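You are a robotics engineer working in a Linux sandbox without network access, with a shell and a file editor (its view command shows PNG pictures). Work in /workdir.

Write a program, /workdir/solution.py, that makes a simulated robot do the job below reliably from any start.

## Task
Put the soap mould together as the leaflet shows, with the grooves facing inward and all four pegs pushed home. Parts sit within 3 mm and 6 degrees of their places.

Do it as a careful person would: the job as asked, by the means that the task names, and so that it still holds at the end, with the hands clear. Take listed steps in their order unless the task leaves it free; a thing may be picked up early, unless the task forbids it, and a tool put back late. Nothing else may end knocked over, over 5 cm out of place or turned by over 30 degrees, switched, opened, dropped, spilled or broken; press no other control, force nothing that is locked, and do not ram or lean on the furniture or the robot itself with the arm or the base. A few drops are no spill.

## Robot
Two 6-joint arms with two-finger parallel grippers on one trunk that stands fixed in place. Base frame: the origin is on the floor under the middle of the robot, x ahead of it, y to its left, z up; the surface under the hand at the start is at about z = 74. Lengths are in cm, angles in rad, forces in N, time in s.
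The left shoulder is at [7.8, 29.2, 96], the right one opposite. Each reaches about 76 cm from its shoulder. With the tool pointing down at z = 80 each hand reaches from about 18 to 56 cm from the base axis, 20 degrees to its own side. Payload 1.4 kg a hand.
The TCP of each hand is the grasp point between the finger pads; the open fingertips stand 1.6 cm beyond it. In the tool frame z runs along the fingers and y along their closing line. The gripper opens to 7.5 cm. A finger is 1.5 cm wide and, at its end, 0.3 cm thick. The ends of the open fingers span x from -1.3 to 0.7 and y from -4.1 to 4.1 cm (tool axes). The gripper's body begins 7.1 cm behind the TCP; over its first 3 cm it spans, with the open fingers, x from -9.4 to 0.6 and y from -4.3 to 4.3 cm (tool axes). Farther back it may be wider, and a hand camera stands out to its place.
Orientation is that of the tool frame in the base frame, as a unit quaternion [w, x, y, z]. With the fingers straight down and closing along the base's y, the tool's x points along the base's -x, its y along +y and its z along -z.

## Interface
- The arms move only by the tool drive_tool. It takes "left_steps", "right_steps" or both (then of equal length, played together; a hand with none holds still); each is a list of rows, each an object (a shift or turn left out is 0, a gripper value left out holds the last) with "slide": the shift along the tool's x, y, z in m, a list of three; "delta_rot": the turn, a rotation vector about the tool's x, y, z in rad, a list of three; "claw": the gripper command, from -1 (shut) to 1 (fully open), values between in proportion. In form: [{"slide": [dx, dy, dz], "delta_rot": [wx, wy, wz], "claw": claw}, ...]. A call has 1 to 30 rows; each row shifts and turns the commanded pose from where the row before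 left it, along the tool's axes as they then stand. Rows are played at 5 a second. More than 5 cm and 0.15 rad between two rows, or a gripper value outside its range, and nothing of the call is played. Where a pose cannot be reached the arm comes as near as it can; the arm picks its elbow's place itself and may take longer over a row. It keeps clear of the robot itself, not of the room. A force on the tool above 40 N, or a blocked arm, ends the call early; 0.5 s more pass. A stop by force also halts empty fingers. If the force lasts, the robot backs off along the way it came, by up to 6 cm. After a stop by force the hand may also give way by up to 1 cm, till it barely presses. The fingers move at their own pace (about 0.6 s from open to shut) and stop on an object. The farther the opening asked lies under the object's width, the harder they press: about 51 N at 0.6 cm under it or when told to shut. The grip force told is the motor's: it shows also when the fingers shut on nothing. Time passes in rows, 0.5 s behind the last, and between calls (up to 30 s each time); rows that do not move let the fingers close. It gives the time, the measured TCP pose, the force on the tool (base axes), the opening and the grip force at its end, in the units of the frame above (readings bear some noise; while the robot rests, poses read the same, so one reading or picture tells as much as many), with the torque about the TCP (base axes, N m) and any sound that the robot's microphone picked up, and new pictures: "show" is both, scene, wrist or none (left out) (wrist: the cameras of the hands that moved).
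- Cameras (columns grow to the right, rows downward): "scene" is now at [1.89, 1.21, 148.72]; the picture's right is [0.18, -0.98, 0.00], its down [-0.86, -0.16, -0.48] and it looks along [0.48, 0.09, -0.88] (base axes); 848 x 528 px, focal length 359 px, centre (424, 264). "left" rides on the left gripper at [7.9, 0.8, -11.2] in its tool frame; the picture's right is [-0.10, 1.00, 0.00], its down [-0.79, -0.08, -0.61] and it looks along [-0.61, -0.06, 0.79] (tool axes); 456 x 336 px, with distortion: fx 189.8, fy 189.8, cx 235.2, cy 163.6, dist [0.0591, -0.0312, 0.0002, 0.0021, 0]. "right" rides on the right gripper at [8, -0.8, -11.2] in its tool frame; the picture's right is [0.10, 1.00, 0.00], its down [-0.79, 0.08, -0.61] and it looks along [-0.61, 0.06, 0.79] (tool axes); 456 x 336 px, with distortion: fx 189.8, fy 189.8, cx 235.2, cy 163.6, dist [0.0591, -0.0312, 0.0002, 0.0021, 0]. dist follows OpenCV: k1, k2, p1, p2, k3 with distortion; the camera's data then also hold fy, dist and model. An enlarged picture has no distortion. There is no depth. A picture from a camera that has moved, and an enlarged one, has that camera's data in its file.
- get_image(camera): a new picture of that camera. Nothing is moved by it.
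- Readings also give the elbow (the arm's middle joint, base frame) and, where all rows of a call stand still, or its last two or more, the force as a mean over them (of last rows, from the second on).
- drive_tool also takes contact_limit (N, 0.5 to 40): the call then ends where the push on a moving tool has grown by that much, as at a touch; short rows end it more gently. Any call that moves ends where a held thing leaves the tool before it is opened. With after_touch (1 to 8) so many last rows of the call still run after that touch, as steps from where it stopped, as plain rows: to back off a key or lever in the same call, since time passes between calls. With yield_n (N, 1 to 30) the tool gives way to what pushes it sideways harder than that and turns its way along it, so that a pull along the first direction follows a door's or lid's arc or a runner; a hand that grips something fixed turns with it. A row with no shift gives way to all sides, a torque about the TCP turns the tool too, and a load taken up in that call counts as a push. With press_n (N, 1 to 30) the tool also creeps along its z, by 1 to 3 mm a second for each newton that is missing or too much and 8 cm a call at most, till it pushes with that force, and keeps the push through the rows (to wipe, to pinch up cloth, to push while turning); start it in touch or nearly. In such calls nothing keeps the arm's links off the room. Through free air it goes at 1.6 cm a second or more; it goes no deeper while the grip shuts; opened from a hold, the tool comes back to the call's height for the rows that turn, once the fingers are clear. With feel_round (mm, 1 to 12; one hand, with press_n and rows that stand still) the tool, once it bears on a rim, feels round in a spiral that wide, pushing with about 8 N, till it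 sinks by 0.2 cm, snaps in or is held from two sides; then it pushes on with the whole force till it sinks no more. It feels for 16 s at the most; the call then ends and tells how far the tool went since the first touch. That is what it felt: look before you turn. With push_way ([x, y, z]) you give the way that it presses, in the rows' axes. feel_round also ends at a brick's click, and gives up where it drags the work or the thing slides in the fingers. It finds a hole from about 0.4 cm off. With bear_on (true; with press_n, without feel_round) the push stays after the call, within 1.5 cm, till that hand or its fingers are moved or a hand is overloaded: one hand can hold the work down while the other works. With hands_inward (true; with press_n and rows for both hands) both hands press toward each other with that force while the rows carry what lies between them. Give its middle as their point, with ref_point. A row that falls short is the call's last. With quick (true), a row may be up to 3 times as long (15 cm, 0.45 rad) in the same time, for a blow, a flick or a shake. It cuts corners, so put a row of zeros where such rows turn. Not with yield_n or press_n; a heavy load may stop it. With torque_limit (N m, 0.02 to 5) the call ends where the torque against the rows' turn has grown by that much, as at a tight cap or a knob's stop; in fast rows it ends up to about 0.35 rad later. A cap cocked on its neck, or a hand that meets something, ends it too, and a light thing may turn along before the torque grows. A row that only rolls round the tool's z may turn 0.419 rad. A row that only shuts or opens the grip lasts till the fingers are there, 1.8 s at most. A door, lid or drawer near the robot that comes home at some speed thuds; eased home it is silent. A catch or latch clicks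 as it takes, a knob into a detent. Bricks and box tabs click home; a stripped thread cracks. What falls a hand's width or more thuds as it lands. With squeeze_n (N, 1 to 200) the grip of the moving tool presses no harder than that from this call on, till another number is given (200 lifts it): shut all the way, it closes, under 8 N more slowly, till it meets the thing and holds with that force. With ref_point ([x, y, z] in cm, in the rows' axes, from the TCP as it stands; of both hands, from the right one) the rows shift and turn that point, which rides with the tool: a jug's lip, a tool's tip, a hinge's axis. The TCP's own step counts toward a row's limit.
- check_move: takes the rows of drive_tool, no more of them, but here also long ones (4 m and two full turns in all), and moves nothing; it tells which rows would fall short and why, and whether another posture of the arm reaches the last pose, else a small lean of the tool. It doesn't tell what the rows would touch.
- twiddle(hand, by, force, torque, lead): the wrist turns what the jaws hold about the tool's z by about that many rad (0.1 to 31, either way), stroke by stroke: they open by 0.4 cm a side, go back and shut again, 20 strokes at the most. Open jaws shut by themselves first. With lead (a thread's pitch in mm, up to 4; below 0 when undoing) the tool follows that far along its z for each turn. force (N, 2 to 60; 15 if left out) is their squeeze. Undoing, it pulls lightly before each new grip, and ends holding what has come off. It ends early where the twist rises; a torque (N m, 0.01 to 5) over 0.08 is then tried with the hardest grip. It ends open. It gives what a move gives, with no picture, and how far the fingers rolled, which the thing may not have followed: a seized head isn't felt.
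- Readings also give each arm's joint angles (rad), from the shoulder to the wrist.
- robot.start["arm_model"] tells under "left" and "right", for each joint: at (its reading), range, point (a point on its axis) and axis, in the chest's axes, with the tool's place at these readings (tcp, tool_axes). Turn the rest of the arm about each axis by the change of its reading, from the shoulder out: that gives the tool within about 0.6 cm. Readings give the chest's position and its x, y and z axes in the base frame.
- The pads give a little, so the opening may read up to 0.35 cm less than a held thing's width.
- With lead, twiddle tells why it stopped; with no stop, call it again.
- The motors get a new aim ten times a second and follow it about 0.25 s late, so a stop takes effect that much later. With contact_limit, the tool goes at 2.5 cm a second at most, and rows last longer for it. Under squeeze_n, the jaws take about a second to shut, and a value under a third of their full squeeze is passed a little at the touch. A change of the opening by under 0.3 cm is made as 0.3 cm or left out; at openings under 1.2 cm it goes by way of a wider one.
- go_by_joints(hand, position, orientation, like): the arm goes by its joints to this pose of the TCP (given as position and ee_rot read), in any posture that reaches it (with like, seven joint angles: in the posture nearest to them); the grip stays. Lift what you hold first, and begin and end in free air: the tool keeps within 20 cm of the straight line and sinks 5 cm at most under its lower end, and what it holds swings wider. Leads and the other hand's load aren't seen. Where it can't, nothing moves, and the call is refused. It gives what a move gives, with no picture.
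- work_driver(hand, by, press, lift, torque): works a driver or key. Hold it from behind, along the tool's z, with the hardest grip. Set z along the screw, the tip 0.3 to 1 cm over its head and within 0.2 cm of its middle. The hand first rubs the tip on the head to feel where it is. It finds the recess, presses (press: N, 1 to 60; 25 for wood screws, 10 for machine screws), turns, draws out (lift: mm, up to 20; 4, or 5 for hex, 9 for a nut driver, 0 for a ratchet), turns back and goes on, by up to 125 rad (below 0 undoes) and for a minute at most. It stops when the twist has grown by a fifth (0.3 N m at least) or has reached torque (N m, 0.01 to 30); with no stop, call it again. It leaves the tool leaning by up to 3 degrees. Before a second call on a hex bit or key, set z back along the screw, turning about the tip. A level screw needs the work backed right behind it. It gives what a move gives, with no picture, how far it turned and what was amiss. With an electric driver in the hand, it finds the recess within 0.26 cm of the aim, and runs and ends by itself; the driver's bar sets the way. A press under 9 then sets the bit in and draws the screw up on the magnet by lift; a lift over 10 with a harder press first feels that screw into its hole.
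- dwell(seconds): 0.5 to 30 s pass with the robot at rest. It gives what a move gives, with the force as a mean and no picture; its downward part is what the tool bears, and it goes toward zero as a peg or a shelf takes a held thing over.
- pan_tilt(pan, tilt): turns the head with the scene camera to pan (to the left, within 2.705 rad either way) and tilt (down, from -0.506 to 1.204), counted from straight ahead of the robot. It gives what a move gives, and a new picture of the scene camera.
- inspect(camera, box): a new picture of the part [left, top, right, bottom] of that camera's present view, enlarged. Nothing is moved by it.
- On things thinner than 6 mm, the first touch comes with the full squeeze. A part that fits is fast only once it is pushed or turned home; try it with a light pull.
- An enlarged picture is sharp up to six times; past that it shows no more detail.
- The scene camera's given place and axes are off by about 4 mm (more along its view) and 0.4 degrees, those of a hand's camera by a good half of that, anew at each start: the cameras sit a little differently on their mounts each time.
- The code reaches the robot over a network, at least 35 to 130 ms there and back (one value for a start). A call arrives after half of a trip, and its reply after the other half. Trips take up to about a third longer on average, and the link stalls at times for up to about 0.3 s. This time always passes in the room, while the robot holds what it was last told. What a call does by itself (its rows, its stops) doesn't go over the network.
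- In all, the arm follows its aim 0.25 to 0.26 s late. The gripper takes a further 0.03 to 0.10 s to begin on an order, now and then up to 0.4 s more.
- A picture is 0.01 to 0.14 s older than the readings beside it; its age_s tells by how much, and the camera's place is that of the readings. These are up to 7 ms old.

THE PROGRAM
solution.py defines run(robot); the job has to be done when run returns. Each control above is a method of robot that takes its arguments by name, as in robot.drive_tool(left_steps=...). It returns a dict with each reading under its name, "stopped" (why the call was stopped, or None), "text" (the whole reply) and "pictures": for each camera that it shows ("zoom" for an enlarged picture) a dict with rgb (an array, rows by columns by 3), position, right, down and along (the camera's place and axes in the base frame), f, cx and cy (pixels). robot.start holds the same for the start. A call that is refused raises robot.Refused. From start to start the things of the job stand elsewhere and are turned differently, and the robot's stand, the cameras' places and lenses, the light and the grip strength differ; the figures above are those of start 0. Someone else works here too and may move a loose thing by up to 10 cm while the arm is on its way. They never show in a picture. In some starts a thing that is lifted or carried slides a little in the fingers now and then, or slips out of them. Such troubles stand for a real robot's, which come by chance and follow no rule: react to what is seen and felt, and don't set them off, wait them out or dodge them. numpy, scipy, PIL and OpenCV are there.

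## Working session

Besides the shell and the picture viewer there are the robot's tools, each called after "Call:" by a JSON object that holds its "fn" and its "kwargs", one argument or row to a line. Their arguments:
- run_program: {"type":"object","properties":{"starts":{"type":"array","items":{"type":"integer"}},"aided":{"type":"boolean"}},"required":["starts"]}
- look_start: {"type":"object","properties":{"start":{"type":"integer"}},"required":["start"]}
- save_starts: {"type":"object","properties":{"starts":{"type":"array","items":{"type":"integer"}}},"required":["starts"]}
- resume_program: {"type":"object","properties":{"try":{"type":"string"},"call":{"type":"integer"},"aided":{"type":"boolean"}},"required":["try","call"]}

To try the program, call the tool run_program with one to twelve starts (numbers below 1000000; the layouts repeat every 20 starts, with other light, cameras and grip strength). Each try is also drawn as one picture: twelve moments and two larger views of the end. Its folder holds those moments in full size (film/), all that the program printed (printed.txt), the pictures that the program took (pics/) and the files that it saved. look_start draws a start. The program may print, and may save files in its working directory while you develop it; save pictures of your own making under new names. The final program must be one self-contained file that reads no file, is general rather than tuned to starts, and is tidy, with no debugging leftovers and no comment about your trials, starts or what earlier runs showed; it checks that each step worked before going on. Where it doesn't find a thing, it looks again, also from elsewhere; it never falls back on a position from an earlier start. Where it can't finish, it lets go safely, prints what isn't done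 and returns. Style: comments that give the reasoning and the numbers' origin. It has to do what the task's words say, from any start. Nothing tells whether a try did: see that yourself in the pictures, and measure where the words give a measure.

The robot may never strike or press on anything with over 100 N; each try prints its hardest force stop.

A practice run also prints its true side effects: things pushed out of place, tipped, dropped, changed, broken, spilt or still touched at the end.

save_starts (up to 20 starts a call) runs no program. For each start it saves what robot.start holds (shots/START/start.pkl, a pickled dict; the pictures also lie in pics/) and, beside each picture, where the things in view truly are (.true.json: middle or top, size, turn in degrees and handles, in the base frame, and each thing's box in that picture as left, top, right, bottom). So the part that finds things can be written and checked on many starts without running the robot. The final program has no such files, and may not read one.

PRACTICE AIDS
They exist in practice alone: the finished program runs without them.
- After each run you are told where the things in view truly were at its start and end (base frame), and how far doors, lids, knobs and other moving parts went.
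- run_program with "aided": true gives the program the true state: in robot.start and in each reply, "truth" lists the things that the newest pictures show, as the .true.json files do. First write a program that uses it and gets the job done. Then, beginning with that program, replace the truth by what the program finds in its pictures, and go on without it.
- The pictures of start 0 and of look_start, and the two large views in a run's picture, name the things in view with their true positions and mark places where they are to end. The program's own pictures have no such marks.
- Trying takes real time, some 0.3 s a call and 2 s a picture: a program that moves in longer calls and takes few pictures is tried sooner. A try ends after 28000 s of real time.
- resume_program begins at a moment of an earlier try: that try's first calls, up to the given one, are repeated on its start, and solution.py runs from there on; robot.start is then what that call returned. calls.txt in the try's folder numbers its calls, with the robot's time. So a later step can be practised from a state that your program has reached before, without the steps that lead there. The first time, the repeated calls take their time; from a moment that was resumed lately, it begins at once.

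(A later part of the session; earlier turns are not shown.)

View /workdir/runs/054_start109/film.png

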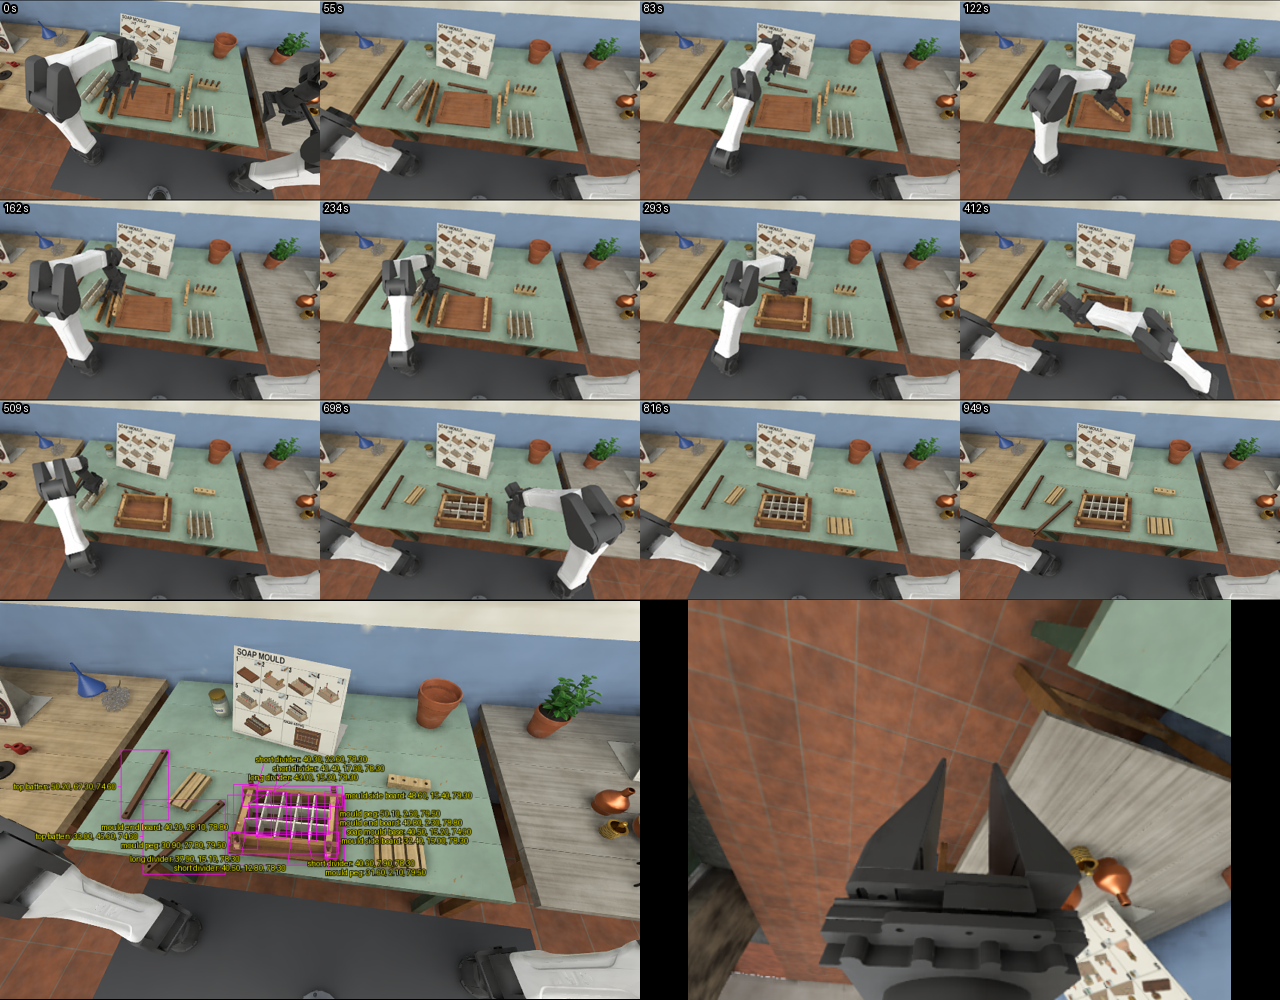

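```bash
cd /workdir; python - <<'EOF'
import cv2,numpy as np
ims=[cv2.imread(f'runs/054_start109/look{n:03d}.jpg') for n in (187,194)]
W=max(i.shape[1] for i in ims)
cv2.imwrite('tmp/v.png',np.vstack([np.pad(i,((0,0),(0,W-i.shape[1]),(0,0))) for i in ims]))
print([i.shape for i in ims])
EOF
sed -n 1,200p src/i_hands.py
```

```text
[(528, 1312, 3), (676, 1312, 3)]
# ---------------------------------------------------------------------------
# Handling: travelling, taking a part, and bringing it into a seat by sight.
# ---------------------------------------------------------------------------

class Handling:
    TRIES = 14, 6               # at getting a part past the rim of its seat, and at getting it on inside

    def __init__(self, world):
        self.world, self.parked, self.wary = world, set(), True

    # -- travelling ---------------------------------------------------------

    @staticmethod
    def outline(arm):
        """Corners of the hand and its load, in the hand's frame."""
        nodes = [arm.hand] + arm.fingers + [arm.load] * (arm.load is not None)
        return np.vstack([apply(inv(arm.hand.pose) @ node.pose, node.shape.vertices) for node in nodes])

    @staticmethod
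    def raised(arm, T, rise):
        """T lifted straight up by so much, or as far as the arm reaches."""
        rises = np.linspace(max(rise, 0), 0, 25)
        poses = shifted(np.tile(T, (len(rises), 1, 1)), np.outer(rises, UP))
        margin = arm.model.margin(poses, least_bend=0.12)
        return poses[(margin >= min(0.02, margin.max())).argmax()]

    def travel(self, arm, goal, opening=None):
        """Go up and swing over everything on the table, to stop above the goal."""
        if arm.model.margin(self.raised(arm, goal, 12), least_bend=0.12) < -0.02:
            raise Trouble(f"a pose is out of the {arm.side} arm's reach")
        for other in self.world.arms:
            if other is not arm:
                self.park(other)
        self._swing(arm, goal, opening)

    def park(self, arm):
        if arm not in self.parked:
            # At rest the hand is 26 cm from the shoulder; a load that points that way needs the arm stretched out more.
            stretch = np.array([0, 0.6, -0.8, 0.15, 0, 0]) * np.interp(self.outline(arm)[:, 0].max(), [15, 30], [0, 1])
            self._swing(arm, arm.model.pose_at(arm.resting + stretch), None)
            self.parked.add(arm)

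    def _swing(self, arm, goal, opening):
        self.parked.discard(arm)
        outline, world = self.outline(arm), self.world
        above = np.array([self.raised(arm, T, SAFE_Z - apply(T, outline)[:, 2].min()) for T in (arm.hand.pose, goal)])
        least, most = arm.model.ranges
        first, last = np.clip(arm.model.joints_for(above), least, most)

        def between(share, lift, fold):
            # Turning the shoulder lifts the hand even at full stretch; bending the elbow draws it in.
            q = first + (last - first) * share + np.array([0, -lift, 0, 0, 0, 0]) \
                + fold * np.sin(np.pi * share) * np.array([0, -0.55, 1, -0.45, 0, 0])
            return np.clip(q, least + 0.01, most - 0.01)

        def passage(fold):
            """How much of the way meets tall things or the arm's own shoulder, and the lift that clears the rest."""
            for lift in np.arange(0, 0.41, 0.025):
                points = np.array([apply(arm.model.pose_at(between(share, lift, fold)), outline)
                                   for share in np.linspace(0, 1, 13)])
                if (points[..., 2] > np.where(points[..., 0] < TRUNK_X, TRUNK_TOP + 1, SAFE_Z - 0.4)).all():
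                    break
            low = points[2:-2][points[2:-2, :, 2] < TABLE_Z + 30]
            at_shoulder = np.linalg.norm((low - ARM_ROOT[arm.side])[:, :2], axis=1) < 9
            return np.sum((world.charted(world.from_other, low) == 0) + 10 * at_shoulder) + abs(fold), lift, fold

        _, lift, fold = min(map(passage, (0, 0.35, 0.7, -0.5)))
        log("swing", _, lift, fold) if _ or lift else None
        poses = arm.straight(arm.aim, tool_pose(arm.side, first), 2.5)
        if lift:
            poses += arm.swung(first, between(0, lift, fold))
        poses += arm.spaced(lambda share: tool_pose(arm.side, between(share, lift, fold)))
        if lift:
            poses += arm.swung(between(1, lift, fold), last)
        stopped = arm.play(poses, opening)
        if arm.lost_load:
            arm.load.trail = [T @ inv(arm.reading) @ arm.load.pose for T in poses]
        self.check(arm, stopped)
        self.check_free(arm)

    @staticmethod
    def check(arm, stopped):
        if arm.lost_load:
            raise Trouble(f"the {arm.load.name} is no longer in the {arm.side} hand")
        if stopped:
            raise Trouble(f"the {arm.side} arm stopped: {stopped}")

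    @staticmethod
    def check_free(arm):
        """A free hand comes to rest within about 4 mm of its command; a board held by its end weighs it down by 1 cm."""
        distance, angle = apart(arm.aim, arm.reading)
        if max(distance, angle / (3 * DEG)) > 1 + (0 if arm.load is None else abs(arm.grip.point[0]) / 14):
            arm.give_way()
            raise Trouble(f"something holds the {arm.side} hand back")

    def go(self, arm, *goals, row_cm=1.5):
        """A straight move through free air."""
        short = apart(arm.hand.pose, goals[-1])[0] < 1
        self.check(arm, arm.move(*goals, row_cm=row_cm))
        self.check_free(arm)
        if short:
            arm.learn_sag()

    # -- looking ------------------------------------------------------------

    def look(self, arm, middle, doubts, close_ups=(), head_f=1300, starts=10, pressing=False):
        """Measure the hand, and the frames in doubts, with the hand's camera and the head's. A hand that is pressing
        on something bends away from its readings."""
        world = self.world
        views = [world.hand_view(arm)]
        views += [world.hand_view(arm, point, 2.2) for point in close_ups
                  if views[0].shows(views[0].pixels(point)[0], -15)]
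        views.append(world.head_view(middle, head_f))
        near = [thing for thing in world.things() if thing.shape.gap(apply(inv(thing.pose), [middle]))[0] < 18]
        far, fits = bool(arm.unseen > 15), []
        for more, starts in [(0, 40 if far else starts), (0.2, 60)] + [(1.0, 120)] * far:
            # A right match has a support of 0.2 to 0.6 in the hand's view, a match with the wrong edges about 0.1.
            doubt = arm.doubt() + (more + 0.08 * pressing) * doubt_of(1, 2.5)
            fits.append(Fit(views, near or [world.base], world.bodies(), {arm.hand: doubt, **doubts},
                            starts, rounds=4, load=arm.load))
            fits[-1].undo()
            if fits[-1].support(view=0)[0] > (0.3 if far else 0.17):
                break
            log("weak", *fits[-1].support(view=0))
        fit = max(fits, key=lambda fit: fit.support(view=0)[0] - 0.02 * fits.index(fit))
        # Someone may have moved a thing. Right after a survey only those that are measured are held to this.
        for thing in world.loose():
            support, count = fit.support(*world.group(thing))
            if count > 40 and support < (0.2 if thing in doubts else 0.12 * self.wary) * thing.plainness:
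                log("missing", thing.name, support, count, fit)
                thing.found = not thing.fallen
                raise Trouble(f"the {thing.name} is not where it was")
        support, count = fit.support(world.base, *(thing for thing in near if thing.plainness == 1), view=0)
        if count > 40 and support < 0.15:
            log("lost", support, count, fit)
            raise Trouble(f"the {arm.side} hand's camera does not show what it should")
        fit.redo()
        arm.seen()
        return fit

    def look_at(self, arm, thing, share=0.4):
        """Measure the hand against a thing that is not held; share is 1 if that has not been seen for a while."""
        root = thing.chain()[-1]
        if self.world.holder(thing):
            doubts = {thing: share * doubt_of(0.3, 1.5)}
        else:
            doubts = {root: share * root.doubt(0.3, 1.2), **self.world.play_in(root, share)}
        doubts.setdefault(thing, doubt_of([0.1, 0.06, 0.06], [1.5, 0.5, 0.4]))
        return self.look(arm, apply(thing.pose, thing.shape.bounds.mean(0)), doubts)

    def look_at_load(self, arm, seat, slid=0.1, swung=0.3, pressing=False):
        """Measure the load against the seat. Since the last look it may have slid along the fingers (cm) and swung
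        between the pads (degrees); held by a round piece, it swings more easily."""
        part, before = arm.load, arm.grasp.local
        swing = swung + 1.5 * (part.kind == "peg")
        doubts = {arm.grasp: doubt_of([0.03 + 0.1 * slid + 0.01 * swung, 0.03, slid], [0.4, swing, 0.3])}
        if arm.grip.rough:
            doubts = {arm.grasp: doubt_of(slid, 1 + 10 * slid)}
        if seat.parent is not None:
            shoved = 2.0 if pressing and seat.sideways else 1.0
            doubts[seat.parent] = flat_doubt(0.12 * shoved, 0.4 * shoved)
            doubts.update(self.world.play_in(seat.parent, min(3 * slid, 1)))
        for holder in seat.holders:
            holder.part.pose = holder.nominal
            doubts[holder.part] = doubt_of([0.07, 0.07, 0.001], [0.3, 0.01, 0.2])
        reach = 0.9 * part.shape.bounds[1, 0]
        ends = [apply(part.pose, [s * reach, 0, 1]) for s in (BOTH if reach > 1 else [0])]
        fit = self.look(arm, apply(part.pose, [0, 0, 1]), doubts, ends, head_f=60000 / (2 * reach + 14),
                        starts=40 if swung > 1 else 10, pressing=pressing)
        support, count = fit.support(part)
        if support < 0.2 * part.plainness and count > 10 and (not pressing or seat.short_by(part) > seat.depth - 0.5):
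            # A wide search finds some match anywhere, so it is believed only if that is plainly the better one.
            wide = Fit(fit.views, [part], self.world.bodies(), {arm.grasp: doubt_of([0.5, 0.05, 0.8], [1, 10, 1])}, 80, 4)
            log("wide", support, *wide.support(), own_step(before, arm.grasp.local), wide)
            if wide.support()[0] < max(1.7 * support, 0.25 * part.plainness):
                wide.undo()
        arm.grip.pose = inv(part.pose) @ arm.hand.pose
        return fit

    def get_acquainted(self, arm):
        """First look over the base: how far off the readings are, and where the camera truly sits on the hand."""
        world, root = self.world, ARM_ROOT[arm.side]
        toward = world.base.pose[:3, 3] + [0, arm.sign * 12, 0] - root
        out = unit(toward * [1, 1, 0])
        place = root * [1, 1, 0] + out * min(toward @ out, 42) + UP * TABLE_Z
        for opening in (FULL_OPENING, 4.0, 6.0):
            self.travel(arm, pose(place, downward(np.arctan2(-out[1], -out[0]), 10 * DEG)), opening)
            self.look(arm, place, {})
            seen_at = arm.camera.pose
            view = world.hand_view(arm, arm.hand.pose[:3, 3], 2.2)
            arm.camera.local = arm.mount
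            fit = Fit([view], arm.fingers, world.bodies(), {arm.camera: doubt_of(0.25, 0.15)}, starts=40, rounds=4)
            log("mount", own_step(arm.mount, arm.camera.local), *fit.support(), fit)
            arm.hand.pose = seen_at @ inv(arm.camera.local)
            arm.model.learn(arm.joints, arm.hand.pose, 1.0)
            if fit.support()[0] > 0.33:
                break
        arm.acquainted = True

    def look_round(self):
```

View /workdir/tmp/v.png

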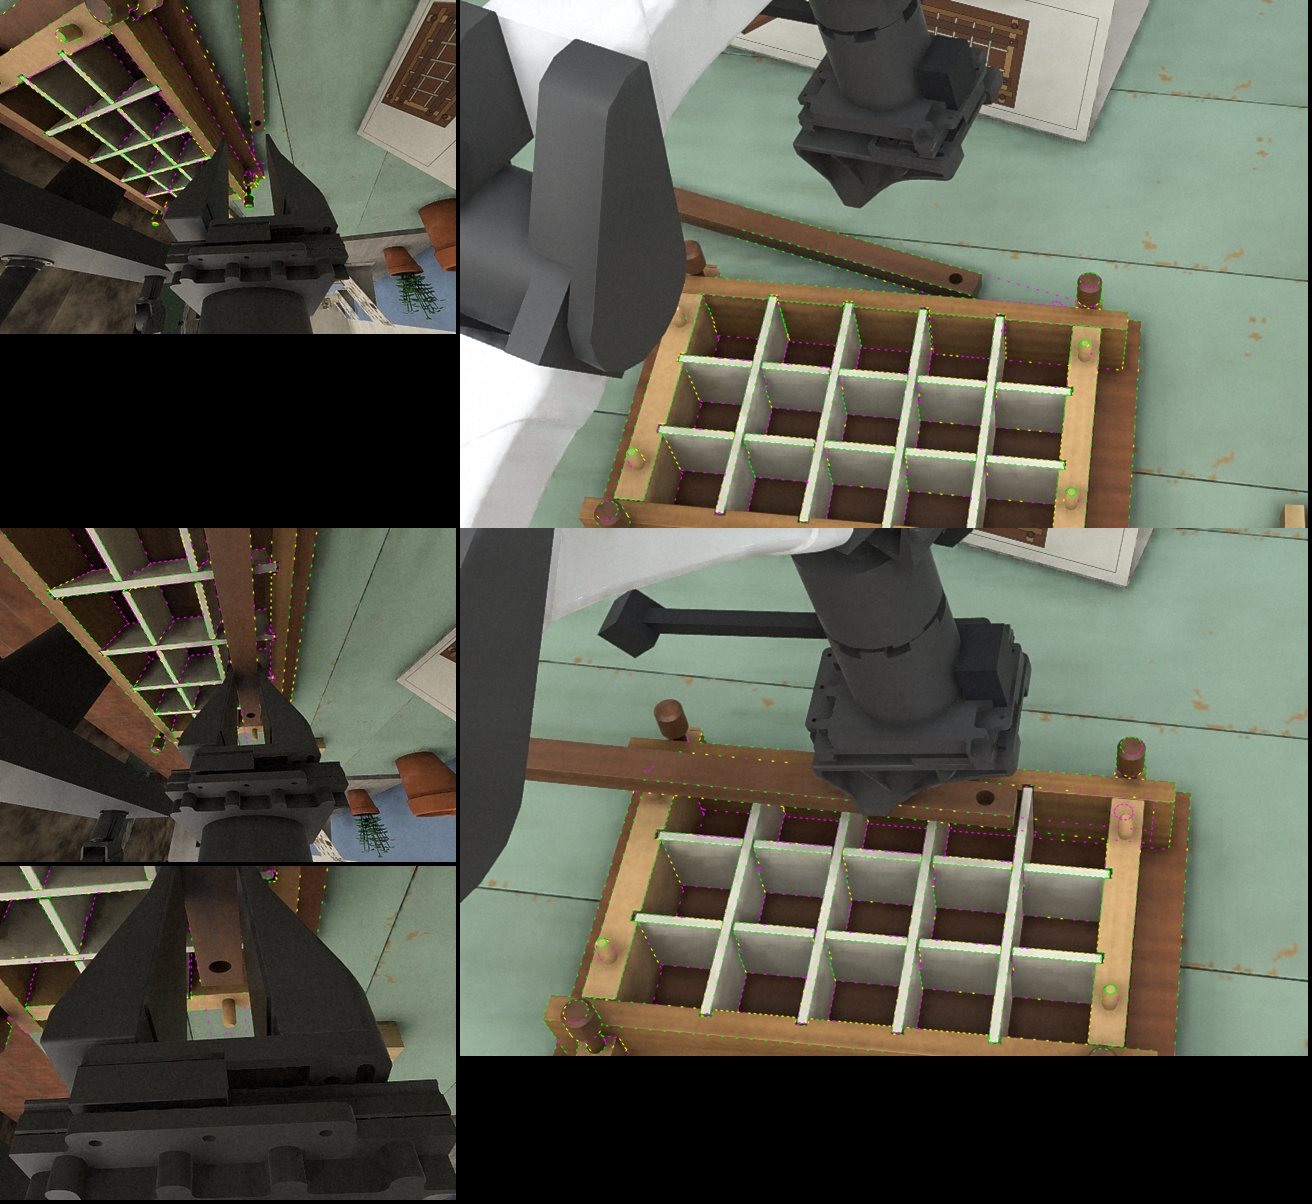

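```bash
cd /workdir; sed -n 1,90p runs/054_start109/log.txt | grep -v "move " | cut -c1-190; grep -n "batten" runs/054_start109/log.txt | grep -v STATE | cut -c1-150 | sed -n 1,30p
```

```text
   0 STATE 0 open ['end board at (-13, 0)'] 2
  16 search base 0.74 False [42.67 15.16 73.45] 90.61 0.12
  35 search long rack 0.61 False [48.35 50.40 73.47] -14.87 0.20
  54 search short rack 0.62 False [34.48 -18.51 73.65] 2.52 0.10
  65 search side board 1 0.56 False [45.26 41.29 73.53] 179.71 0.25
  66 search side board 2 0.53 False [43.06 35.79 73.60] -175.00 0.21
  84 search end board 1 0.61 False [44.46 -5.87 73.53] -0.44 0.10
  85 search end board 2 0.54 False [56.94 -10.56 73.64] -5.80 0.28
  94 search batten 1 0.77 False [50.09 66.81 73.70] -0.51 0.31
  95 search batten 2 0.79 False [59.15 16.68 73.64] 82.26 0.18
 101 search peg block 0.59 False [59.58 -22.55 73.85] -4.35 0.07
 108 STATE 9 open ['end board at (-13, 0)'] 2
 125    look 1 l un 239 sup 0.59 0.66 low 0.54 hand [ 0.68 -0.19 -0.08 |-0.5  4.6  1.7]
 126 mount [-0.04  0.00 -0.09 |-0.0 -0.0 -0.0] 0.57 80 look 2
 126 STATE 13 open ['end board at (-13, 0)'] 2
 135    look 3 r un 251 sup 0.56 0.59 low 0.41 hand [ 0.32 -0.20  0.31 | 0.7  1.1 -0.9]
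 135 mount [-0.27  0.08  0.55 |-0.0 -0.0 -0.1] 0.41 83 look 4
 135 STATE 18 open ['end board at (-13, 0)'] 2
 136 PULL base left 15.00 4.00
 145    look 5 l un 160 sup 0.62 0.70 low 0.57 hand [ 0.70 -0.27  0.01 |-0.3  0.6  0.7] base [ 0.00  0.00 -0.00 | 0.0  0.0 -0.0] 0.71
 147    look 6 l un 8 sup 0.71 0.70 low 0.60 hand [-0.27  0.10  0.00 |-0.1 -0.0 -0.2] base [-0.00  0.00 -0.00 |-0.0  0.0 -0.0] 0.73
 149    look 7 l un 3 sup 0.75 0.69 low 0.62 hand [-0.05  0.04 -0.07 | 0.0 -0.1 -0.1] base [ 0.00 -0.00 -0.00 |-0.0  0.0  0.0] 0.74
 150 pulled 0.19 0.16 [2.80 0.30 0.10]
 152 pulled 0.60 -0.30 [4.80 -1.00 -0.40]
 153 pulled 1.12 0.11 [6.50 -0.90 1.20]
 154 pulled 1.86 0.27 [6.00 -0.10 3.10]
 155 pulled 2.39 0.35 [6.30 -1.00 5.80]
 156 pulled 2.93 0.33 [6.20 0.10 8.40]
 158 pulled 3.55 0.28 [6.60 0.00 9.70]
 159 pulled 3.66 0.30 [6.60 0.30 12.20]
 161 STATE 38 open ['end board at (-13, 0)'] 2
 165 PULL batten 2 left 6 20.00 roll 0 5.50 4.58
 171 weak 0.04 97
 172    look 8 l un 33 sup 0.48 0.75 low 0.68 hand [ 1.25  0.22  0.05 |-0.3  1.6  1.0] batten 2 [ 0.00 -0.00 -0.00 |-0.0 -0.0  0.0] 0.68
 174    look 9 l un 7 sup 0.41 0.48 low 0.22 hand [ 0.03 -0.10 -0.04 | 0.3  0.1 -0.3] batten 2 [ 0.05 -0.30  0.00 | 0.0 -0.0 -0.4] 0.22
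 177    look 10 l un 4 sup 0.45 0.45 low 0.25 hand [ 0.29 -0.05  0.01 |-0.0  0.0  0.2] batten 2 [ 0.05 -0.17  0.00 | 0.0 -0.0 -0.5] 0.25
 178    look 11 l un 1 sup 0.46 0.46 low 0.26 hand [ 0.23 -0.01  0.00 |-0.1  0.0  0.3] batten 2 [ 0.02 -0.01 -0.00 |-0.0 -0.0 -0.1] 0.26
 179 pulled 0.19 0.06 [3.70 -0.60 -0.70]
 181 pulled 1.25 -0.14 [4.30 -0.50 1.60]
 183 pulled 2.22 0.01 [2.90 -1.90 0.90]
 184 pulled 3.45 0.07 [2.20 -1.30 2.30]
 186 pulled 4.45 0.04 [3.50 -1.10 1.40]
 188 pulled 5.46 0.07 [2.30 -0.90 1.10]
 190 STATE 58 open ['end board at (-13, 0)'] 2
 190 STATE 58 open ['end board at (-13, 0)'] 2
 191 HOP end board 1 left at 0, heading 180, pitch 20 -> a free place at (39, 12) 8.25 2
 196 weak 0.16 487
 197 weak 0.18 488
 197    look 12 l un 48 sup 0.58 0.61 low 0.42 hand [-2.06  0.68  0.42 |-0.7 -2.2 -1.1] end board 1 [-0.00  0.01  0.00 | 0.0 -0.0  0.0] 0.59
 200    look 13 l un 6 sup 0.55 0.60 low 0.42 hand [-0.17  0.20  0.03 |-0.2  0.0 -0.2] end board 1 [ 0.00 -0.01  0.00 | 0.0 -0.0 -0.0] 0.54
 203    look 14 l un 3 sup 0.55 0.59 low 0.45 hand [ 0.12 -0.10 -0.06 | 0.1  0.0  0.2] end board 1 [ 0.00  0.00 -0.00 | 0.0 -0.0  0.0] 0.48
 215    look 15 l un 43 sup 0.57 0.55 0.57 low 0.48 hand [ 0.09 -0.41  0.17 | 0.6  0.4 -0.3] grasp [-0.02  0.01 -0.02 |-0.4 -0.1  0.1] 0.48
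 219    look 16 l un 8 sup 0.52 0.51 0.54 low 0.41 hand [-0.10  0.06 -0.10 | 0.0  0.0 -0.0] grasp [-0.05  0.02  0.03 |-0.1  0.0 -0.0] 0.41
11:  94 search batten 1 0.77 False [50.09 66.81 73.70] -0.51 0.31
12:  95 search batten 2 0.79 False [59.15 16.68 73.64] 82.26 0.18
50: 165 PULL batten 2 left 6 20.00 roll 0 5.50 4.58
53: 172    look 8 l un 33 sup 0.48 0.75 low 0.68 hand [ 1.25  0.22  0.05 |-0.3  1.6  1.0] batten 2 [ 0.00 -0.00 -0.00 |-0.0 -0.0  0.0] 0.68
55: 174    look 9 l un 7 sup 0.41 0.48 low 0.22 hand [ 0.03 -0.10 -0.04 | 0.3  0.1 -0.3] batten 2 [ 0.05 -0.30  0.00 | 0.0 -0.0 -0.4] 0.22
57: 177    look 10 l un 4 sup 0.45 0.45 low 0.25 hand [ 0.29 -0.05  0.01 |-0.0  0.0  0.2] batten 2 [ 0.05 -0.17  0.00 | 0.0 -0.0 -0.5] 0.25
59: 178    look 11 l un 1 sup 0.46 0.46 low 0.26 hand [ 0.23 -0.01  0.00 |-0.1  0.0  0.3] batten 2 [ 0.02 -0.01 -0.00 |-0.0 -0.0 -0.1] 0.26
101: 236 missing batten 2 0.08 47 look 19
102: 236 TROUBLE the batten 2 is not where it was 
731:1559 HOP batten 2 left at 0, heading 0, pitch 10 -> batten at (0, -5) 4.22 1
733:1569    look 187 l un 195 sup 0.31 0.48 low 0.33 hand [-0.93 -0.91  0.50 | 0.6 -0.1  1.0] batten 2 [-0.06 -0.00 -0.00 |-0.0 -0.0 -0.0] 0.56
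735:1573    look 188 l un 8 sup 0.30 0.47 low 0.31 hand [-0.08 -0.00 -0.07 |-0.2  0.1  0.2] batten 2 [ 0.00  0.01  0.00 |-0.0 -0.0  0.0] 0.48
737:1576    look 189 l un 3 sup 0.27 0.46 low 0.30 hand [ 0.19  0.09 -0.11 |-0.2  0.2 -0.0] batten 2 [ 0.01  0.00  0.00 |-0.0 -0.0 -0.0] 0.36
820:1778 TROUBLE the batten 2 does not go into its seat 
845:1826 SET DOWN batten 2 None
```

```bash
cd /workdir; sed -n 1,463p src/g_world.py
```

```text
# ---------------------------------------------------------------------------
# What is known of the table: the parts, the seats that can take them, and the
# looks that keep this up to date. The head stays still, so its camera is the
# reference for all places.
# ---------------------------------------------------------------------------

def flat_doubt(cm, deg):
    """Spreads of a thing that stands on a level face."""
    return doubt_of([cm, cm, 0.001], [0.01, 0.01, deg])


class Part(Node):
    def __init__(self, kind, number=None):
        super().__init__(kind if number is None else f"{kind} {number}", np.eye(4), SHAPES[kind])
        self.kind, self.seat, self.found, self.fallen = kind, None, False, False
        self.mishaps = collections.Counter()    # by arm and grip
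        self.trail = []                         # the way along which it has slipped from a hand

    def doubt(self, cm, deg):
        """Spreads of a loose thing. One that has fallen over may also be tilted, most of all about its length."""
        return doubt_of(1.3 * cm, [2.5 * deg, deg, deg]) if self.fallen else flat_doubt(cm, deg)

    @property
    def plainness(self):
        """How plainly its edges show beside those of the other things; a peg is dark, round and mostly shaded."""
        return 0.4 if self.kind == "peg" else 1.0

    @property
    def turns(self):
        """Turns about the upright axis that leave the part as it was."""
        return {"end board": [0.0], "side board": [0.0], "peg": np.arange(24) * 15 * DEG}.get(self.kind, [0.0, np.pi])


class Seat:
    """A place for one kind of part. Drawn out along `way` by `depth`, the part is just clear of it."""

    def __init__(self, name, kind, parent, local, depth=0.0, way=UP, holders=()):
        self.name, self.kind, self.parent, self.local = name, kind, parent, local
        self.depth, self.way, self.holders = depth, np.array(way, float), holders
        self.part, self.risk = None, 0.0

    @property
    def nominal(self):
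        return self.local if self.parent is None else self.parent.pose @ self.local

    @property
    def pose(self):
        """The nominal pose, following the boards that hold the part wherever their play has put them."""
        T = self.nominal
        holders = [seat for seat in self.holders if seat.part is not None]
        if not holders:
            return T
        x = np.array([apply(inv(T), seat.nominal[:3, 3])[0] * (len(holders) > 1) for seat in holders])
        shifts = np.array([apply(inv(T) @ seat.part.pose @ inv(seat.nominal) @ T, [at, 0, 3]) - [at, 0, 3]
                           for seat, at in zip(holders, x)])
        return T @ pose(shifts.mean(0) * [1, 1, 0], rot_z(shifts[:, 1] @ x / (x @ x + 1e-9)))

    @property
    def sideways(self):
        return not self.way[2]

    @property
    def approach(self):
        """Where a part comes down to before it enters. Side boards and pegs keep wide of what they have to pass."""
        passing = self.sideways or self.kind == "peg" and bool(self.holders)
        return self.way * (self.depth + 0.3) + ([0, -0.7, 0.4] if passing else [0, 0, 0.7])

    @property
    def slack(self):
        """How far short of home a part may seem. A side board must let the pegs' points into their holes; a divider
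        sinks by its own weight, and is hard to measure once it is down in the mould."""
        return 0.22 if self.sideways else 0.45 if "divider" in self.kind else 0.25

    def ends_of(self, part):
        """Both ends of a part, in the seat's frame; a side board is judged at the height of its holes."""
        reach = 7.4 if part.kind == "end board" else part.shape.bounds[1, 0]
        return apply(inv(self.pose) @ part.pose, [[s * reach, 0, 2.5 * self.sideways] for s in BOTH])

    def short_by(self, part):
        """How far the farther end of a part is from home."""
        return (self.ends_of(part) @ self.way).max()

    def take(self, part):
        part.ride_on(self.parent)
        self.part, part.seat = part, self

    def release(self):
        self.part.ride_on(None)
        self.part.seat = None
        self.part = None


def mould_seats(base):
    """The seats of the mould, step by step as on the leaflet."""
    def seat(kind, x, y, z, quarters, depth, holders=(), way=UP):
        return Seat(f"{kind} at ({x:.0f}, {y:.0f})", kind, base, pose([x, y, z], rot_z(quarters * np.pi / 2)),
                    depth, way, holders)

    floor = BASE_TOP - POCKET_DEPTH
    ends = [seat("end board", s * END_X, 0, floor, s, POCKET_DEPTH) for s in BOTH]
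    sides = [seat("side board", 0, s * SIDE_Y, BASE_TOP, 1 + s, 3.6, ends, way=[0, -1, 0]) for s in BOTH]
    pegs = [seat("peg", s * END_X, t * PEG_Y, BASE_TOP, 1 + t, TENON_TOP - POCKET_DEPTH, [end])
            for s, end in zip(BOTH, ends) for t in BOTH]
    longs = [seat("long divider", 0, y, BASE_TOP, 0, 5.0, ends) for y in LONG_Y]
    shorts = [seat("short divider", x, 0, BASE_TOP, 1, 5.0, sides) for x in SHORT_X]
    battens = [seat("batten", 0, s * DOWEL_Y, floor + 5.58, 0, 1.62, ends) for s in BOTH]
    return [ends, sides, pegs, longs, shorts, battens]


# The level faces by which each thing is looked for: length, width, height above the table, material, and where
# the thing's own frame may lie relative to the face. Racks show best by the dividers in them.
CUES = {
    "base": [(33, 23, BASE_TOP, RED_WOOD, [pose()])],
    "long rack": [(24.6, 0.5, RACK_FLOOR + 5, WHITE, [pose([0, -y, 0]) for y in LONG_SLOTS]),
                  (14, 7.4, 1.95, RACK_WOOD, [pose()])],
    "short rack": [(15.4, 0.5, RACK_FLOOR + 5, WHITE, [pose([0, -y, 0]) for y in SHORT_SLOTS]),
                   (14.3, 10, 1.95, RACK_WOOD, [pose(R=rot_z(np.pi / 2))])],
    "side board": [(31, 1.4, 5, BROWN_WOOD, [pose()])],
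    "end board": [(22, 1.8, 4.8, PALE_WOOD, [pose()]), (14.8, 1.8, 5.58, PALE_WOOD, [pose()])],
    "batten": [(29, 2, 1.3, DARK_WOOD, [pose()])],
    "peg block": [(14, 3.6, BLOCK_TOP, RACK_WOOD, [pose(R=rot_z(np.pi / 2))])],
}
# The grooves of a board: their places along it, and its half thickness and height.
GROOVES = {"end board": (LONG_Y, 0.9, 5.58), "side board": (SHORT_X, 0.7, 5.0)}


def groove_sign(board, views, things):
    """Toward 1 where the grooves show on the side on which the board's pose has them, toward -1 where on the other.
    On the top or the face, a groove differs from the wood beside it by a tint of 0.35 or more, the grain by 0.03."""
    places, half, top = GROOVES[board.kind]
    votes = []
    for view, side in itertools.product(views, BOTH):
        points = apply(board.pose, [[x + along, side * y, z] for along in (-0.8, 0.8, 0) for x in places
                                    for y, z in ((half - 0.2, top), (half, 1.5), (half, 3.5))])
        eye, uv = view.camera.pose[:3, 3], view.pixels(points)[0]
        reach, _, normal, _ = look_along(eye, unit(points - eye), things)
        seen = (reach > np.linalg.norm(points - eye, axis=1) - 0.3) & ((normal * unit(eye - points)).sum(1) > 0.3)
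        tints = tint_of(view.colours(uv.reshape(3, -1, 2))) * [1, 3, 2]
        contrast = np.linalg.norm(tints[:2] - tints[2], axis=2).min(0)
        votes.extend(side * np.minimum(contrast / 0.17 - 1, 1)[(seen & view.shows(uv)).reshape(3, -1)[:2].all(0)])
    return sum(votes) / (len(votes) + 2)


Match = collections.namedtuple("Match", "merit support share pose")


class World:
    HEAD = 0.12, 1.0        # pan and tilt from which the whole table shows
    TILES = [(x, y, 77) for x in (35, 66) for y in (-32, 15, 62)]
    BORNE_OUT, PLAIN = 0.3, 0.45    # in its true place a thing has a support of 0.4 to 0.7, in a false one under 0.25

    def __init__(self, robot):
        self.robot = robot
        self.arms = [Arm(robot, side) for side in ("left", "right")]
        self.base = Part("base")
        self.stands = [Part(kind) for kind in ("long rack", "short rack", "peg block")]
        self.steps = mould_seats(self.base)
        self.parts = [Part(step[0].kind, k + 1) for step in self.steps for k in range(len(step))]
        self.slots = []
        for stand, kind, slots, floor, depth in zip(
                self.stands, ("long divider", "short divider", "peg"), (LONG_SLOTS, SHORT_SLOTS, SHORT_SLOTS),
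                (RACK_FLOOR, RACK_FLOOR, BLOCK_FLOOR), (1.95, 1.95, BLOCK_TOP)):
            for y, part in zip(slots, self.of_kind(kind)):
                self.slots.append(Seat(f"{stand.kind} at {y:.0f}", kind, stand, pose([0, y, floor]), depth - floor))
                part.pose = self.slots[-1].pose
                self.slots[-1].take(part)
        self.head = self.picture = self.table = self.map = self.record = None
        self.from_edge = self.from_other = np.full((1, 1), 99.0)
        self.levelled = False

    def of_kind(self, kind):
        return [part for part in self.parts if part.kind == kind]

    def group(self, thing):
        """A thing and all that rides on it."""
        return [other for other in [self.base] + self.stands + self.parts if thing in other.chain()]

    def play_in(self, thing, share=1.0):
        """Doubts about the parts in a stand. Its slots are 2.4 mm too wide, so a jolt leaves a divider leaning by 10
        degrees; its holes let a peg lean by 6."""
        return {part: share * (doubt_of([0.07, 0.07, 0.02], [3, 3, 0.01]) if part.kind == "peg" else
                               doubt_of([0.15, 0.08, 0.02], [6, 0.1, 0.4]))
                for part in self.parts if part.parent is thing and thing in self.stands}

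    def holder(self, thing):
        """The arm that holds a thing, if any."""
        return next((arm for arm in self.arms if arm.hand in thing.chain()), None)

    def things(self):
        """All parts and stands whose places are known."""
        return [thing for thing in [self.base] + self.stands + self.parts
                if self.holder(thing) or thing.chain()[-1].found]

    def bodies(self):
        return self.things() + [node for arm in self.arms for node in arm.body]

    # -- pictures -----------------------------------------------------------

    def turn_head(self):
        self.picture = self.robot.pan_tilt(pan=self.HEAD[0], tilt=self.HEAD[1])["pictures"]["scene"]
        self.head = Node("head camera", camera_pose(self.picture))
        view = View(self.picture, self.head, None, self.bare)
        view.measure_table()
        self.table = view.table

    def _enlarge(self, name, picture, camera, point, zoom):
        height, width = picture["rgb"].shape[:2]
        half = np.array([width, height]) / (2 * zoom)
        local = apply(inv(camera.pose), point)
        middle = local[:2] / max(local[2], 1) * picture["f"] + [picture["cx"], picture["cy"]]
        middle = np.clip(middle, half, [width, height] - half)
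        box = np.r_[middle - half, middle + half].round().astype(int).tolist()
        return self.robot.inspect(camera=name, box=box)["pictures"]["zoom"]

    def head_view(self, point, f):
        """An enlarged picture from the head, centred on a point, with about this focal length."""
        picture = self._enlarge("scene", self.picture, self.head, point, min(f / self.picture["f"], 6))
        camera = Node("zoom", inv(camera_pose(self.picture)) @ camera_pose(picture), parent=self.head)
        view = View(picture, camera, self.table, self.bare)
        view.measure_table()
        return view

    def hand_view(self, arm, point=(0, 0, 0), zoom=1.0):
        picture = self._enlarge(arm.side, arm.picture, arm.camera, point, zoom)
        camera = Node("zoom", inv(arm.reading @ arm.mount) @ camera_pose(picture), parent=arm.camera)
        view = View(picture, camera, arm.table, self.bare)
        if zoom == 1:
            view.measure_table()
            arm.table = view.table
        return view

    # -- surveys ------------------------------------------------------------

    def fit_alone(self, thing, views, cm, deg, starts=1):
        """Fit a loose thing, with what rides on it. Returns its support and the number of its visible marks."""
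        group = self.group(thing)
        views = [view for view in views if view.shows(view.pixels(thing.pose[:3, 3])[0], 10)]
        if not views:
            return 0.0, 0
        others = [other for other in self.bodies() if other not in group]
        # Until the head camera's place is refined, the table may seem a few millimetres too high or low.
        doubt = thing.doubt(cm, deg) if self.levelled else doubt_of([cm, cm, 0.3], [0.3, 0.3, deg])
        fit = Fit(views, group, group + others, {thing: doubt, **self.play_in(thing)}, starts, rounds=3, spacing=7)
        # The base tells by itself, whatever has become of the parts on it.
        support, count = max(fit.support(), fit.support(thing)) if thing is self.base else fit.support()
        return support * min(count / (30 * thing.plainness), 1) / thing.plainness**0.5, count

    def overlaps(self, thing):
        """Whether a thing in its present pose would be inside another one."""
        core = apply(thing.pose, thing.shape.bounds.mean(0) + np.outer(np.linspace(-0.3, 0.3, 7), [1, 0, 0])
                     * np.ptp(thing.shape.bounds, axis=0))
        return any(other.shape.gap(apply(inv(other.pose), core)).min() < 0.2
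                   for other in self.things() if thing not in other.chain())

    def search_standing(self, thing, table_map):
        """Look for a thing all over the table, among the places that no other thing takes up. Returns its support."""
        group = self.group(thing)
        best, kept = 0.0, [node.local for node in group]
        last, thing.fallen = kept, False
        for *face, frames in CUES.get(thing.kind, []):
            tried = 0
            for place in table_map.rectangles(*face):
                if best > self.PLAIN or tried > 5:
                    break
                for frame in frames:
                    for node, local in zip(group, last):
                        node.local = local
                    # What rides on a thing tells its ends apart; it will not have been turned right round.
                    thing.pose = min((place @ pose(R=rot_z(turn)) @ frame for turn in thing.turns),
                                     key=lambda T: apart(T, thing.pose)[1])
                    if not self.overlaps(thing):
                        tried += 1 / len(frames)
                        support, _ = self.fit_alone(thing, table_map.views, 0.6, 1.5, starts=12)
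                        if support > best and not self.overlaps(thing):
                            best, kept = support, [node.local for node in group]
        for node, local in zip(group, kept):
            node.local = local
        return best

    def search_fallen(self, part, table_map):
        """Try a part in every attitude where its colour shows unaccounted for. Returns its support."""
        part.fallen, last, shape, obstacles = True, part.pose, part.shape, Obstacles(self, [part])
        middle, length = shape.bounds.mean(0), np.ptp(shape.bounds, axis=0).max()
        rolls = [rot_y(np.pi / 2)] if part.kind == "peg" else [rot_x(roll) for roll in np.arange(-120, 121, 30) * DEG]

        def rested(patch, poses):
            # One camera tells distance badly, but a part has to rest on something.
            return [rest for T in poses for rest in obstacles.rests(T, shape, patch.eye)]

        def guesses(patch, slope):
            attitudes = [rot_y(slope * DEG) @ rot_z(turn) @ R for turn in (0, np.pi) for R in rolls]
            poses = [patch.place @ pose(R=R) @ pose(-middle) for R in attitudes + [np.eye(3)] * (part.kind == "peg")]
            poses = rested(patch, [patch.aligned(shape, T) for T in poses])
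            return sorted((patch.aligned(shape, T) for T in poses), key=lambda T: -patch.share(shape, T))[:16]

        def fitted(patch, T, cm, deg):
            part.pose = T
            support, count = self.fit_alone(part, table_map.views, cm, deg, starts=20)
            T = part.pose
            share = patch.share(shape, T) * (obstacles.room_for_part(T, shape) > -0.8)
            # A board's plain back matches its grooved face too, so it is the sum of what is borne out that counts.
            merit = (support - 0.15) * count * share * (1 - 0.02 * apart(last, T)[1]) * (share > 0.45)
            return Match(merit if obstacles.bears(T, shape) else merit / 2, support, share, T)

        # The chart may fall 2 cm short of the rim of a thing that is no part.
        patches = table_map.patches(shape, self.bodies(), functools.partial(self.bare, margin=2))
        best = Match(0.0, 0.0, 0.0, last)
        for slope, patch in itertools.product((0, -20, 20), patches):
            if patch.length > 0.35 * length and best.support * best.share < self.PLAIN:
                rough = sorted((fitted(patch, T, 0.5, 3) for T in guesses(patch, slope)), key=lambda match: -match.merit)
                fine = [fitted(patch, T, 0.3, 2) for T in rested(patch, [match.pose for match in rough[:5]])]
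                log("fallen", slope, *[f"{m.merit:.0f}/{m.support:.2f}/{m.share:.2f}/{apply(m.pose, middle)[2]:.1f}/{tilt_of(m.pose) / DEG:.0f}" for m in sorted(fine, key=lambda m: -m.merit)[:4]])
                best = max([best] + fine, key=lambda match: match.merit)
        if best.merit:
            part.pose = min(rested(patches[0], [best.pose]), key=lambda rest: abs(rest - best.pose)[2, 3])
        # On the base, which is of much the same hue, a peg has faint edges, but its outline still tells.
        return max(best.support, 0.65 * best.share * (part.kind == "peg"))

    def search_seats(self, part, views, least):
        """Look for a part in the empty seats of its kind, where it may have fallen back in. Returns whether it shows
        in one with at least that support."""
        last = part.pose
        for seat in self.slots + sum(self.steps, []):
            if seat.kind == part.kind and seat.part is None and seat.parent.found:
                part.pose = seat.pose
                seat.take(part)
                doubt = self.play_in(seat.parent).get(part, doubt_of(0.1, 1))
                support, count = Fit(views, [part], self.bodies(), {part: doubt}, starts=20).support()
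                log("in seat?", seat.name, support, count)
                if support > least * part.plainness**0.5 and count > 10:
                    return True
                seat.release()
        part.pose = last
        return False

    def turn_right(self, board, views, last):
        """Settle which way round a board is that has just been found."""
        if groove_sign(board, views, self.bodies()) < 0:
            board.pose = board.pose @ pose(R=rot_z(np.pi))
        if board.kind == "side board" and board.fallen:
            # It looks the same upside down and end for end, but will not have spun round in its fall.
            last = min(board.trail + [last], key=lambda T: np.linalg.norm((T - board.pose)[:2, 3]))
            board.pose = min(board.pose, board.pose @ pose(UP * 5, rot_y(np.pi)), key=lambda T: apart(T, last)[1] + 3 * (T[2, 2] < -0.7))
        board.trail = []

    def search(self, thing, table_map):
        last = thing.pose
        support = self.search_standing(thing, table_map)
        if support < self.PLAIN and thing in self.parts and self.record is not None:
            standing, thing.pose = thing.pose, last
            fallen = self.search_fallen(thing, table_map)
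            if fallen < support + 0.05:
                thing.pose, thing.fallen = standing, False
            support = max(support, fallen)
            if self.search_seats(thing, table_map.views, max(self.BORNE_OUT, 0.8 * support)):
                support, thing.fallen = 1.0, False
        thing.found = support > self.BORNE_OUT
        if not thing.found:
            thing.pose = last
        elif thing.kind in GROOVES and thing.seat is None:
            self.turn_right(thing, table_map.views, last)
        log("search", thing.name, support, thing.fallen, thing.pose[:3, 3], yaw_of(thing.pose) / DEG, tilt_of(thing.pose) / DEG)

    def search_all(self, table_map):
        for thing in self.loose():
            if not thing.found:
                self.search(thing, table_map)

    def lose(self, part):
        """The part is not where it was thought to be."""
        if part.seat is not None:
            part.seat.release()
        part.ride_on(None)
        part.found = False

    def loose(self):
        """The things that stand on the table by themselves, the large ones first."""
        things = [thing for thing in [self.base] + self.stands + self.parts if thing.parent is None]
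        return sorted(things, key=lambda thing: [*CUES, thing.kind].index(thing.kind))

    def survey(self):
        """Find everything anew that is no longer in its last known place. The arms must be out of the way."""
        self.map = TableMap([self.head_view(point, 1100) for point in self.TILES], self.record)
        for thing in self.loose():
            thing.found = thing.found and self.fit_alone(thing, self.map.views, 0.3, 1, starts=8)[0] > self.BORNE_OUT
        self.search_all(self.map)
        if not self.levelled:
            self.level()
            self.search_all(self.map)
            self.chart()
        elif all(thing.found and not thing.fallen for thing in self.loose()):
            self.chart()

    def examine(self):
        """Measure the mounted parts one by one. Those that are gone leave their seats; returns those not home."""
        mounted, proud = self.group(self.base)[1:], []
        views = [self.head_view(apply(self.base.pose, [s * 7.5, t * 5.5, 5]), 2200)
                 for s, t in itertools.product(BOTH, BOTH) if mounted]
        self.fit_alone(self.base, views, 0.1, 0.4)
        for part in mounted:
            seat = part.seat
            part.pose = seat.pose
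            doubt = doubt_of([0.07, 0.3, 0.02], [1, 0.1, 1]) if seat.sideways else doubt_of([0.06, 0.05, 0.3], [0.7, 1, 0.2])
            for share in (1, 4):
                # The wide search is only for a part that the narrow one does not find.
                support, count = Fit(views, [part], self.bodies(), {part: doubt * share}, starts=20 * share).support()
                if support > 0.2 * part.plainness:
                    break
            log("examined", part.name, support, count, seat.short_by(part), own_step(seat.pose, part.pose))
            if support < 0.15 * part.plainness and count > 10:
                # It may only be hard to see; it counts as gone if it shows somewhere else.
                self.lose(part)
                self.search(part, self.map)
                if not part.found:
                    part.pose = seat.pose
                    seat.take(part)
            elif seat.short_by(part) > min(seat.slack, 0.3) or (seat.ends_of(part) @ seat.way).min() < -0.5:
                proud.append(part)
        return proud

    def level(self):
        """Everything stands on the table, which fixes the head camera's height and lean."""
        found = [thing for thing in self.loose() if thing.found]
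        if len(found) < 4:
            raise Trouble("too few of the parts show on the table")
        eye = self.head.pose[:3, 3]
        for thing in found:
            p = thing.pose[:3, 3]
            thing.pose = pose(eye + (p - eye) * (TABLE_Z - eye[2]) / (p[2] - eye[2]), rot_z(yaw_of(thing.pose)))
        doubts = {thing: flat_doubt(0.5, 1) for thing in found}
        Fit(self.map.views, self.things(), self.bodies(), {self.head: doubt_of(0.4, 0.4), **doubts}, rounds=5)
        self.map.layers.clear()
        self.levelled = True

    def chart(self):
        """Chart the table top in cells of 1 cm: how far each is from its edge and from things that are no parts."""
        step = self.map.PX
        xy = self.map.xy[::step, ::step]
        tints, clipped = self.map.tints(0)
        off = cv2.blur(excess(tints, clipped, [-0.3, 0, 0]), (step, step))
        green = ((abs(off) < [0.55, 0.085, 0.12]).all(-1) & tints.any(-1))[::step, ::step]
        eye = self.head.pose[:3, 3]
        rays = unit(np.dstack([xy, np.full(xy.shape[:2], TABLE_Z)]).reshape(-1, 3) - eye)
        hidden = look_along(eye, rays, self.bodies())[1].reshape(green.shape)
        parts = ((hidden != TABLE) & (hidden != ROBOT)).astype(np.uint8)
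        # The table's legs are green too, but narrow.
        top = cv2.morphologyEx(green | cv2.dilate(parts, np.ones((3, 3))), cv2.MORPH_OPEN, np.ones((9, 9)),
                               borderValue=0)
        _, labels, sizes, _ = cv2.connectedComponentsWithStats(top)
        outline = cv2.convexHull(np.argwhere(labels == 1 + sizes[1:, -1].argmax())[:, ::-1])
        top = cv2.fillConvexPoly(np.zeros_like(top), outline, 1)
        bare = cv2.medianBlur(green.astype(np.uint8), 3)
        other = top & (1 - cv2.dilate(bare | (hidden != TABLE), np.ones((3, 3))))
        other = cv2.dilate(cv2.medianBlur(other, 3), np.ones((3, 3)))
        self.from_edge, self.from_other = (cv2.distanceTransform(free, cv2.DIST_L2, 5) for free in (top, 1 - other))
        self.record = self.map.record(self.bodies())

    def bare(self, points, margin=0.0):
        return np.minimum(self.charted(self.from_edge, points), self.charted(self.from_other, points)) > margin

    def charted(self, chart, points):
        cell = np.clip((points[..., :2] - TableMap.LOW).round().astype(int), 0, np.array(chart.shape) - 1)
        return chart[cell[..., 0], cell[..., 1]]
```

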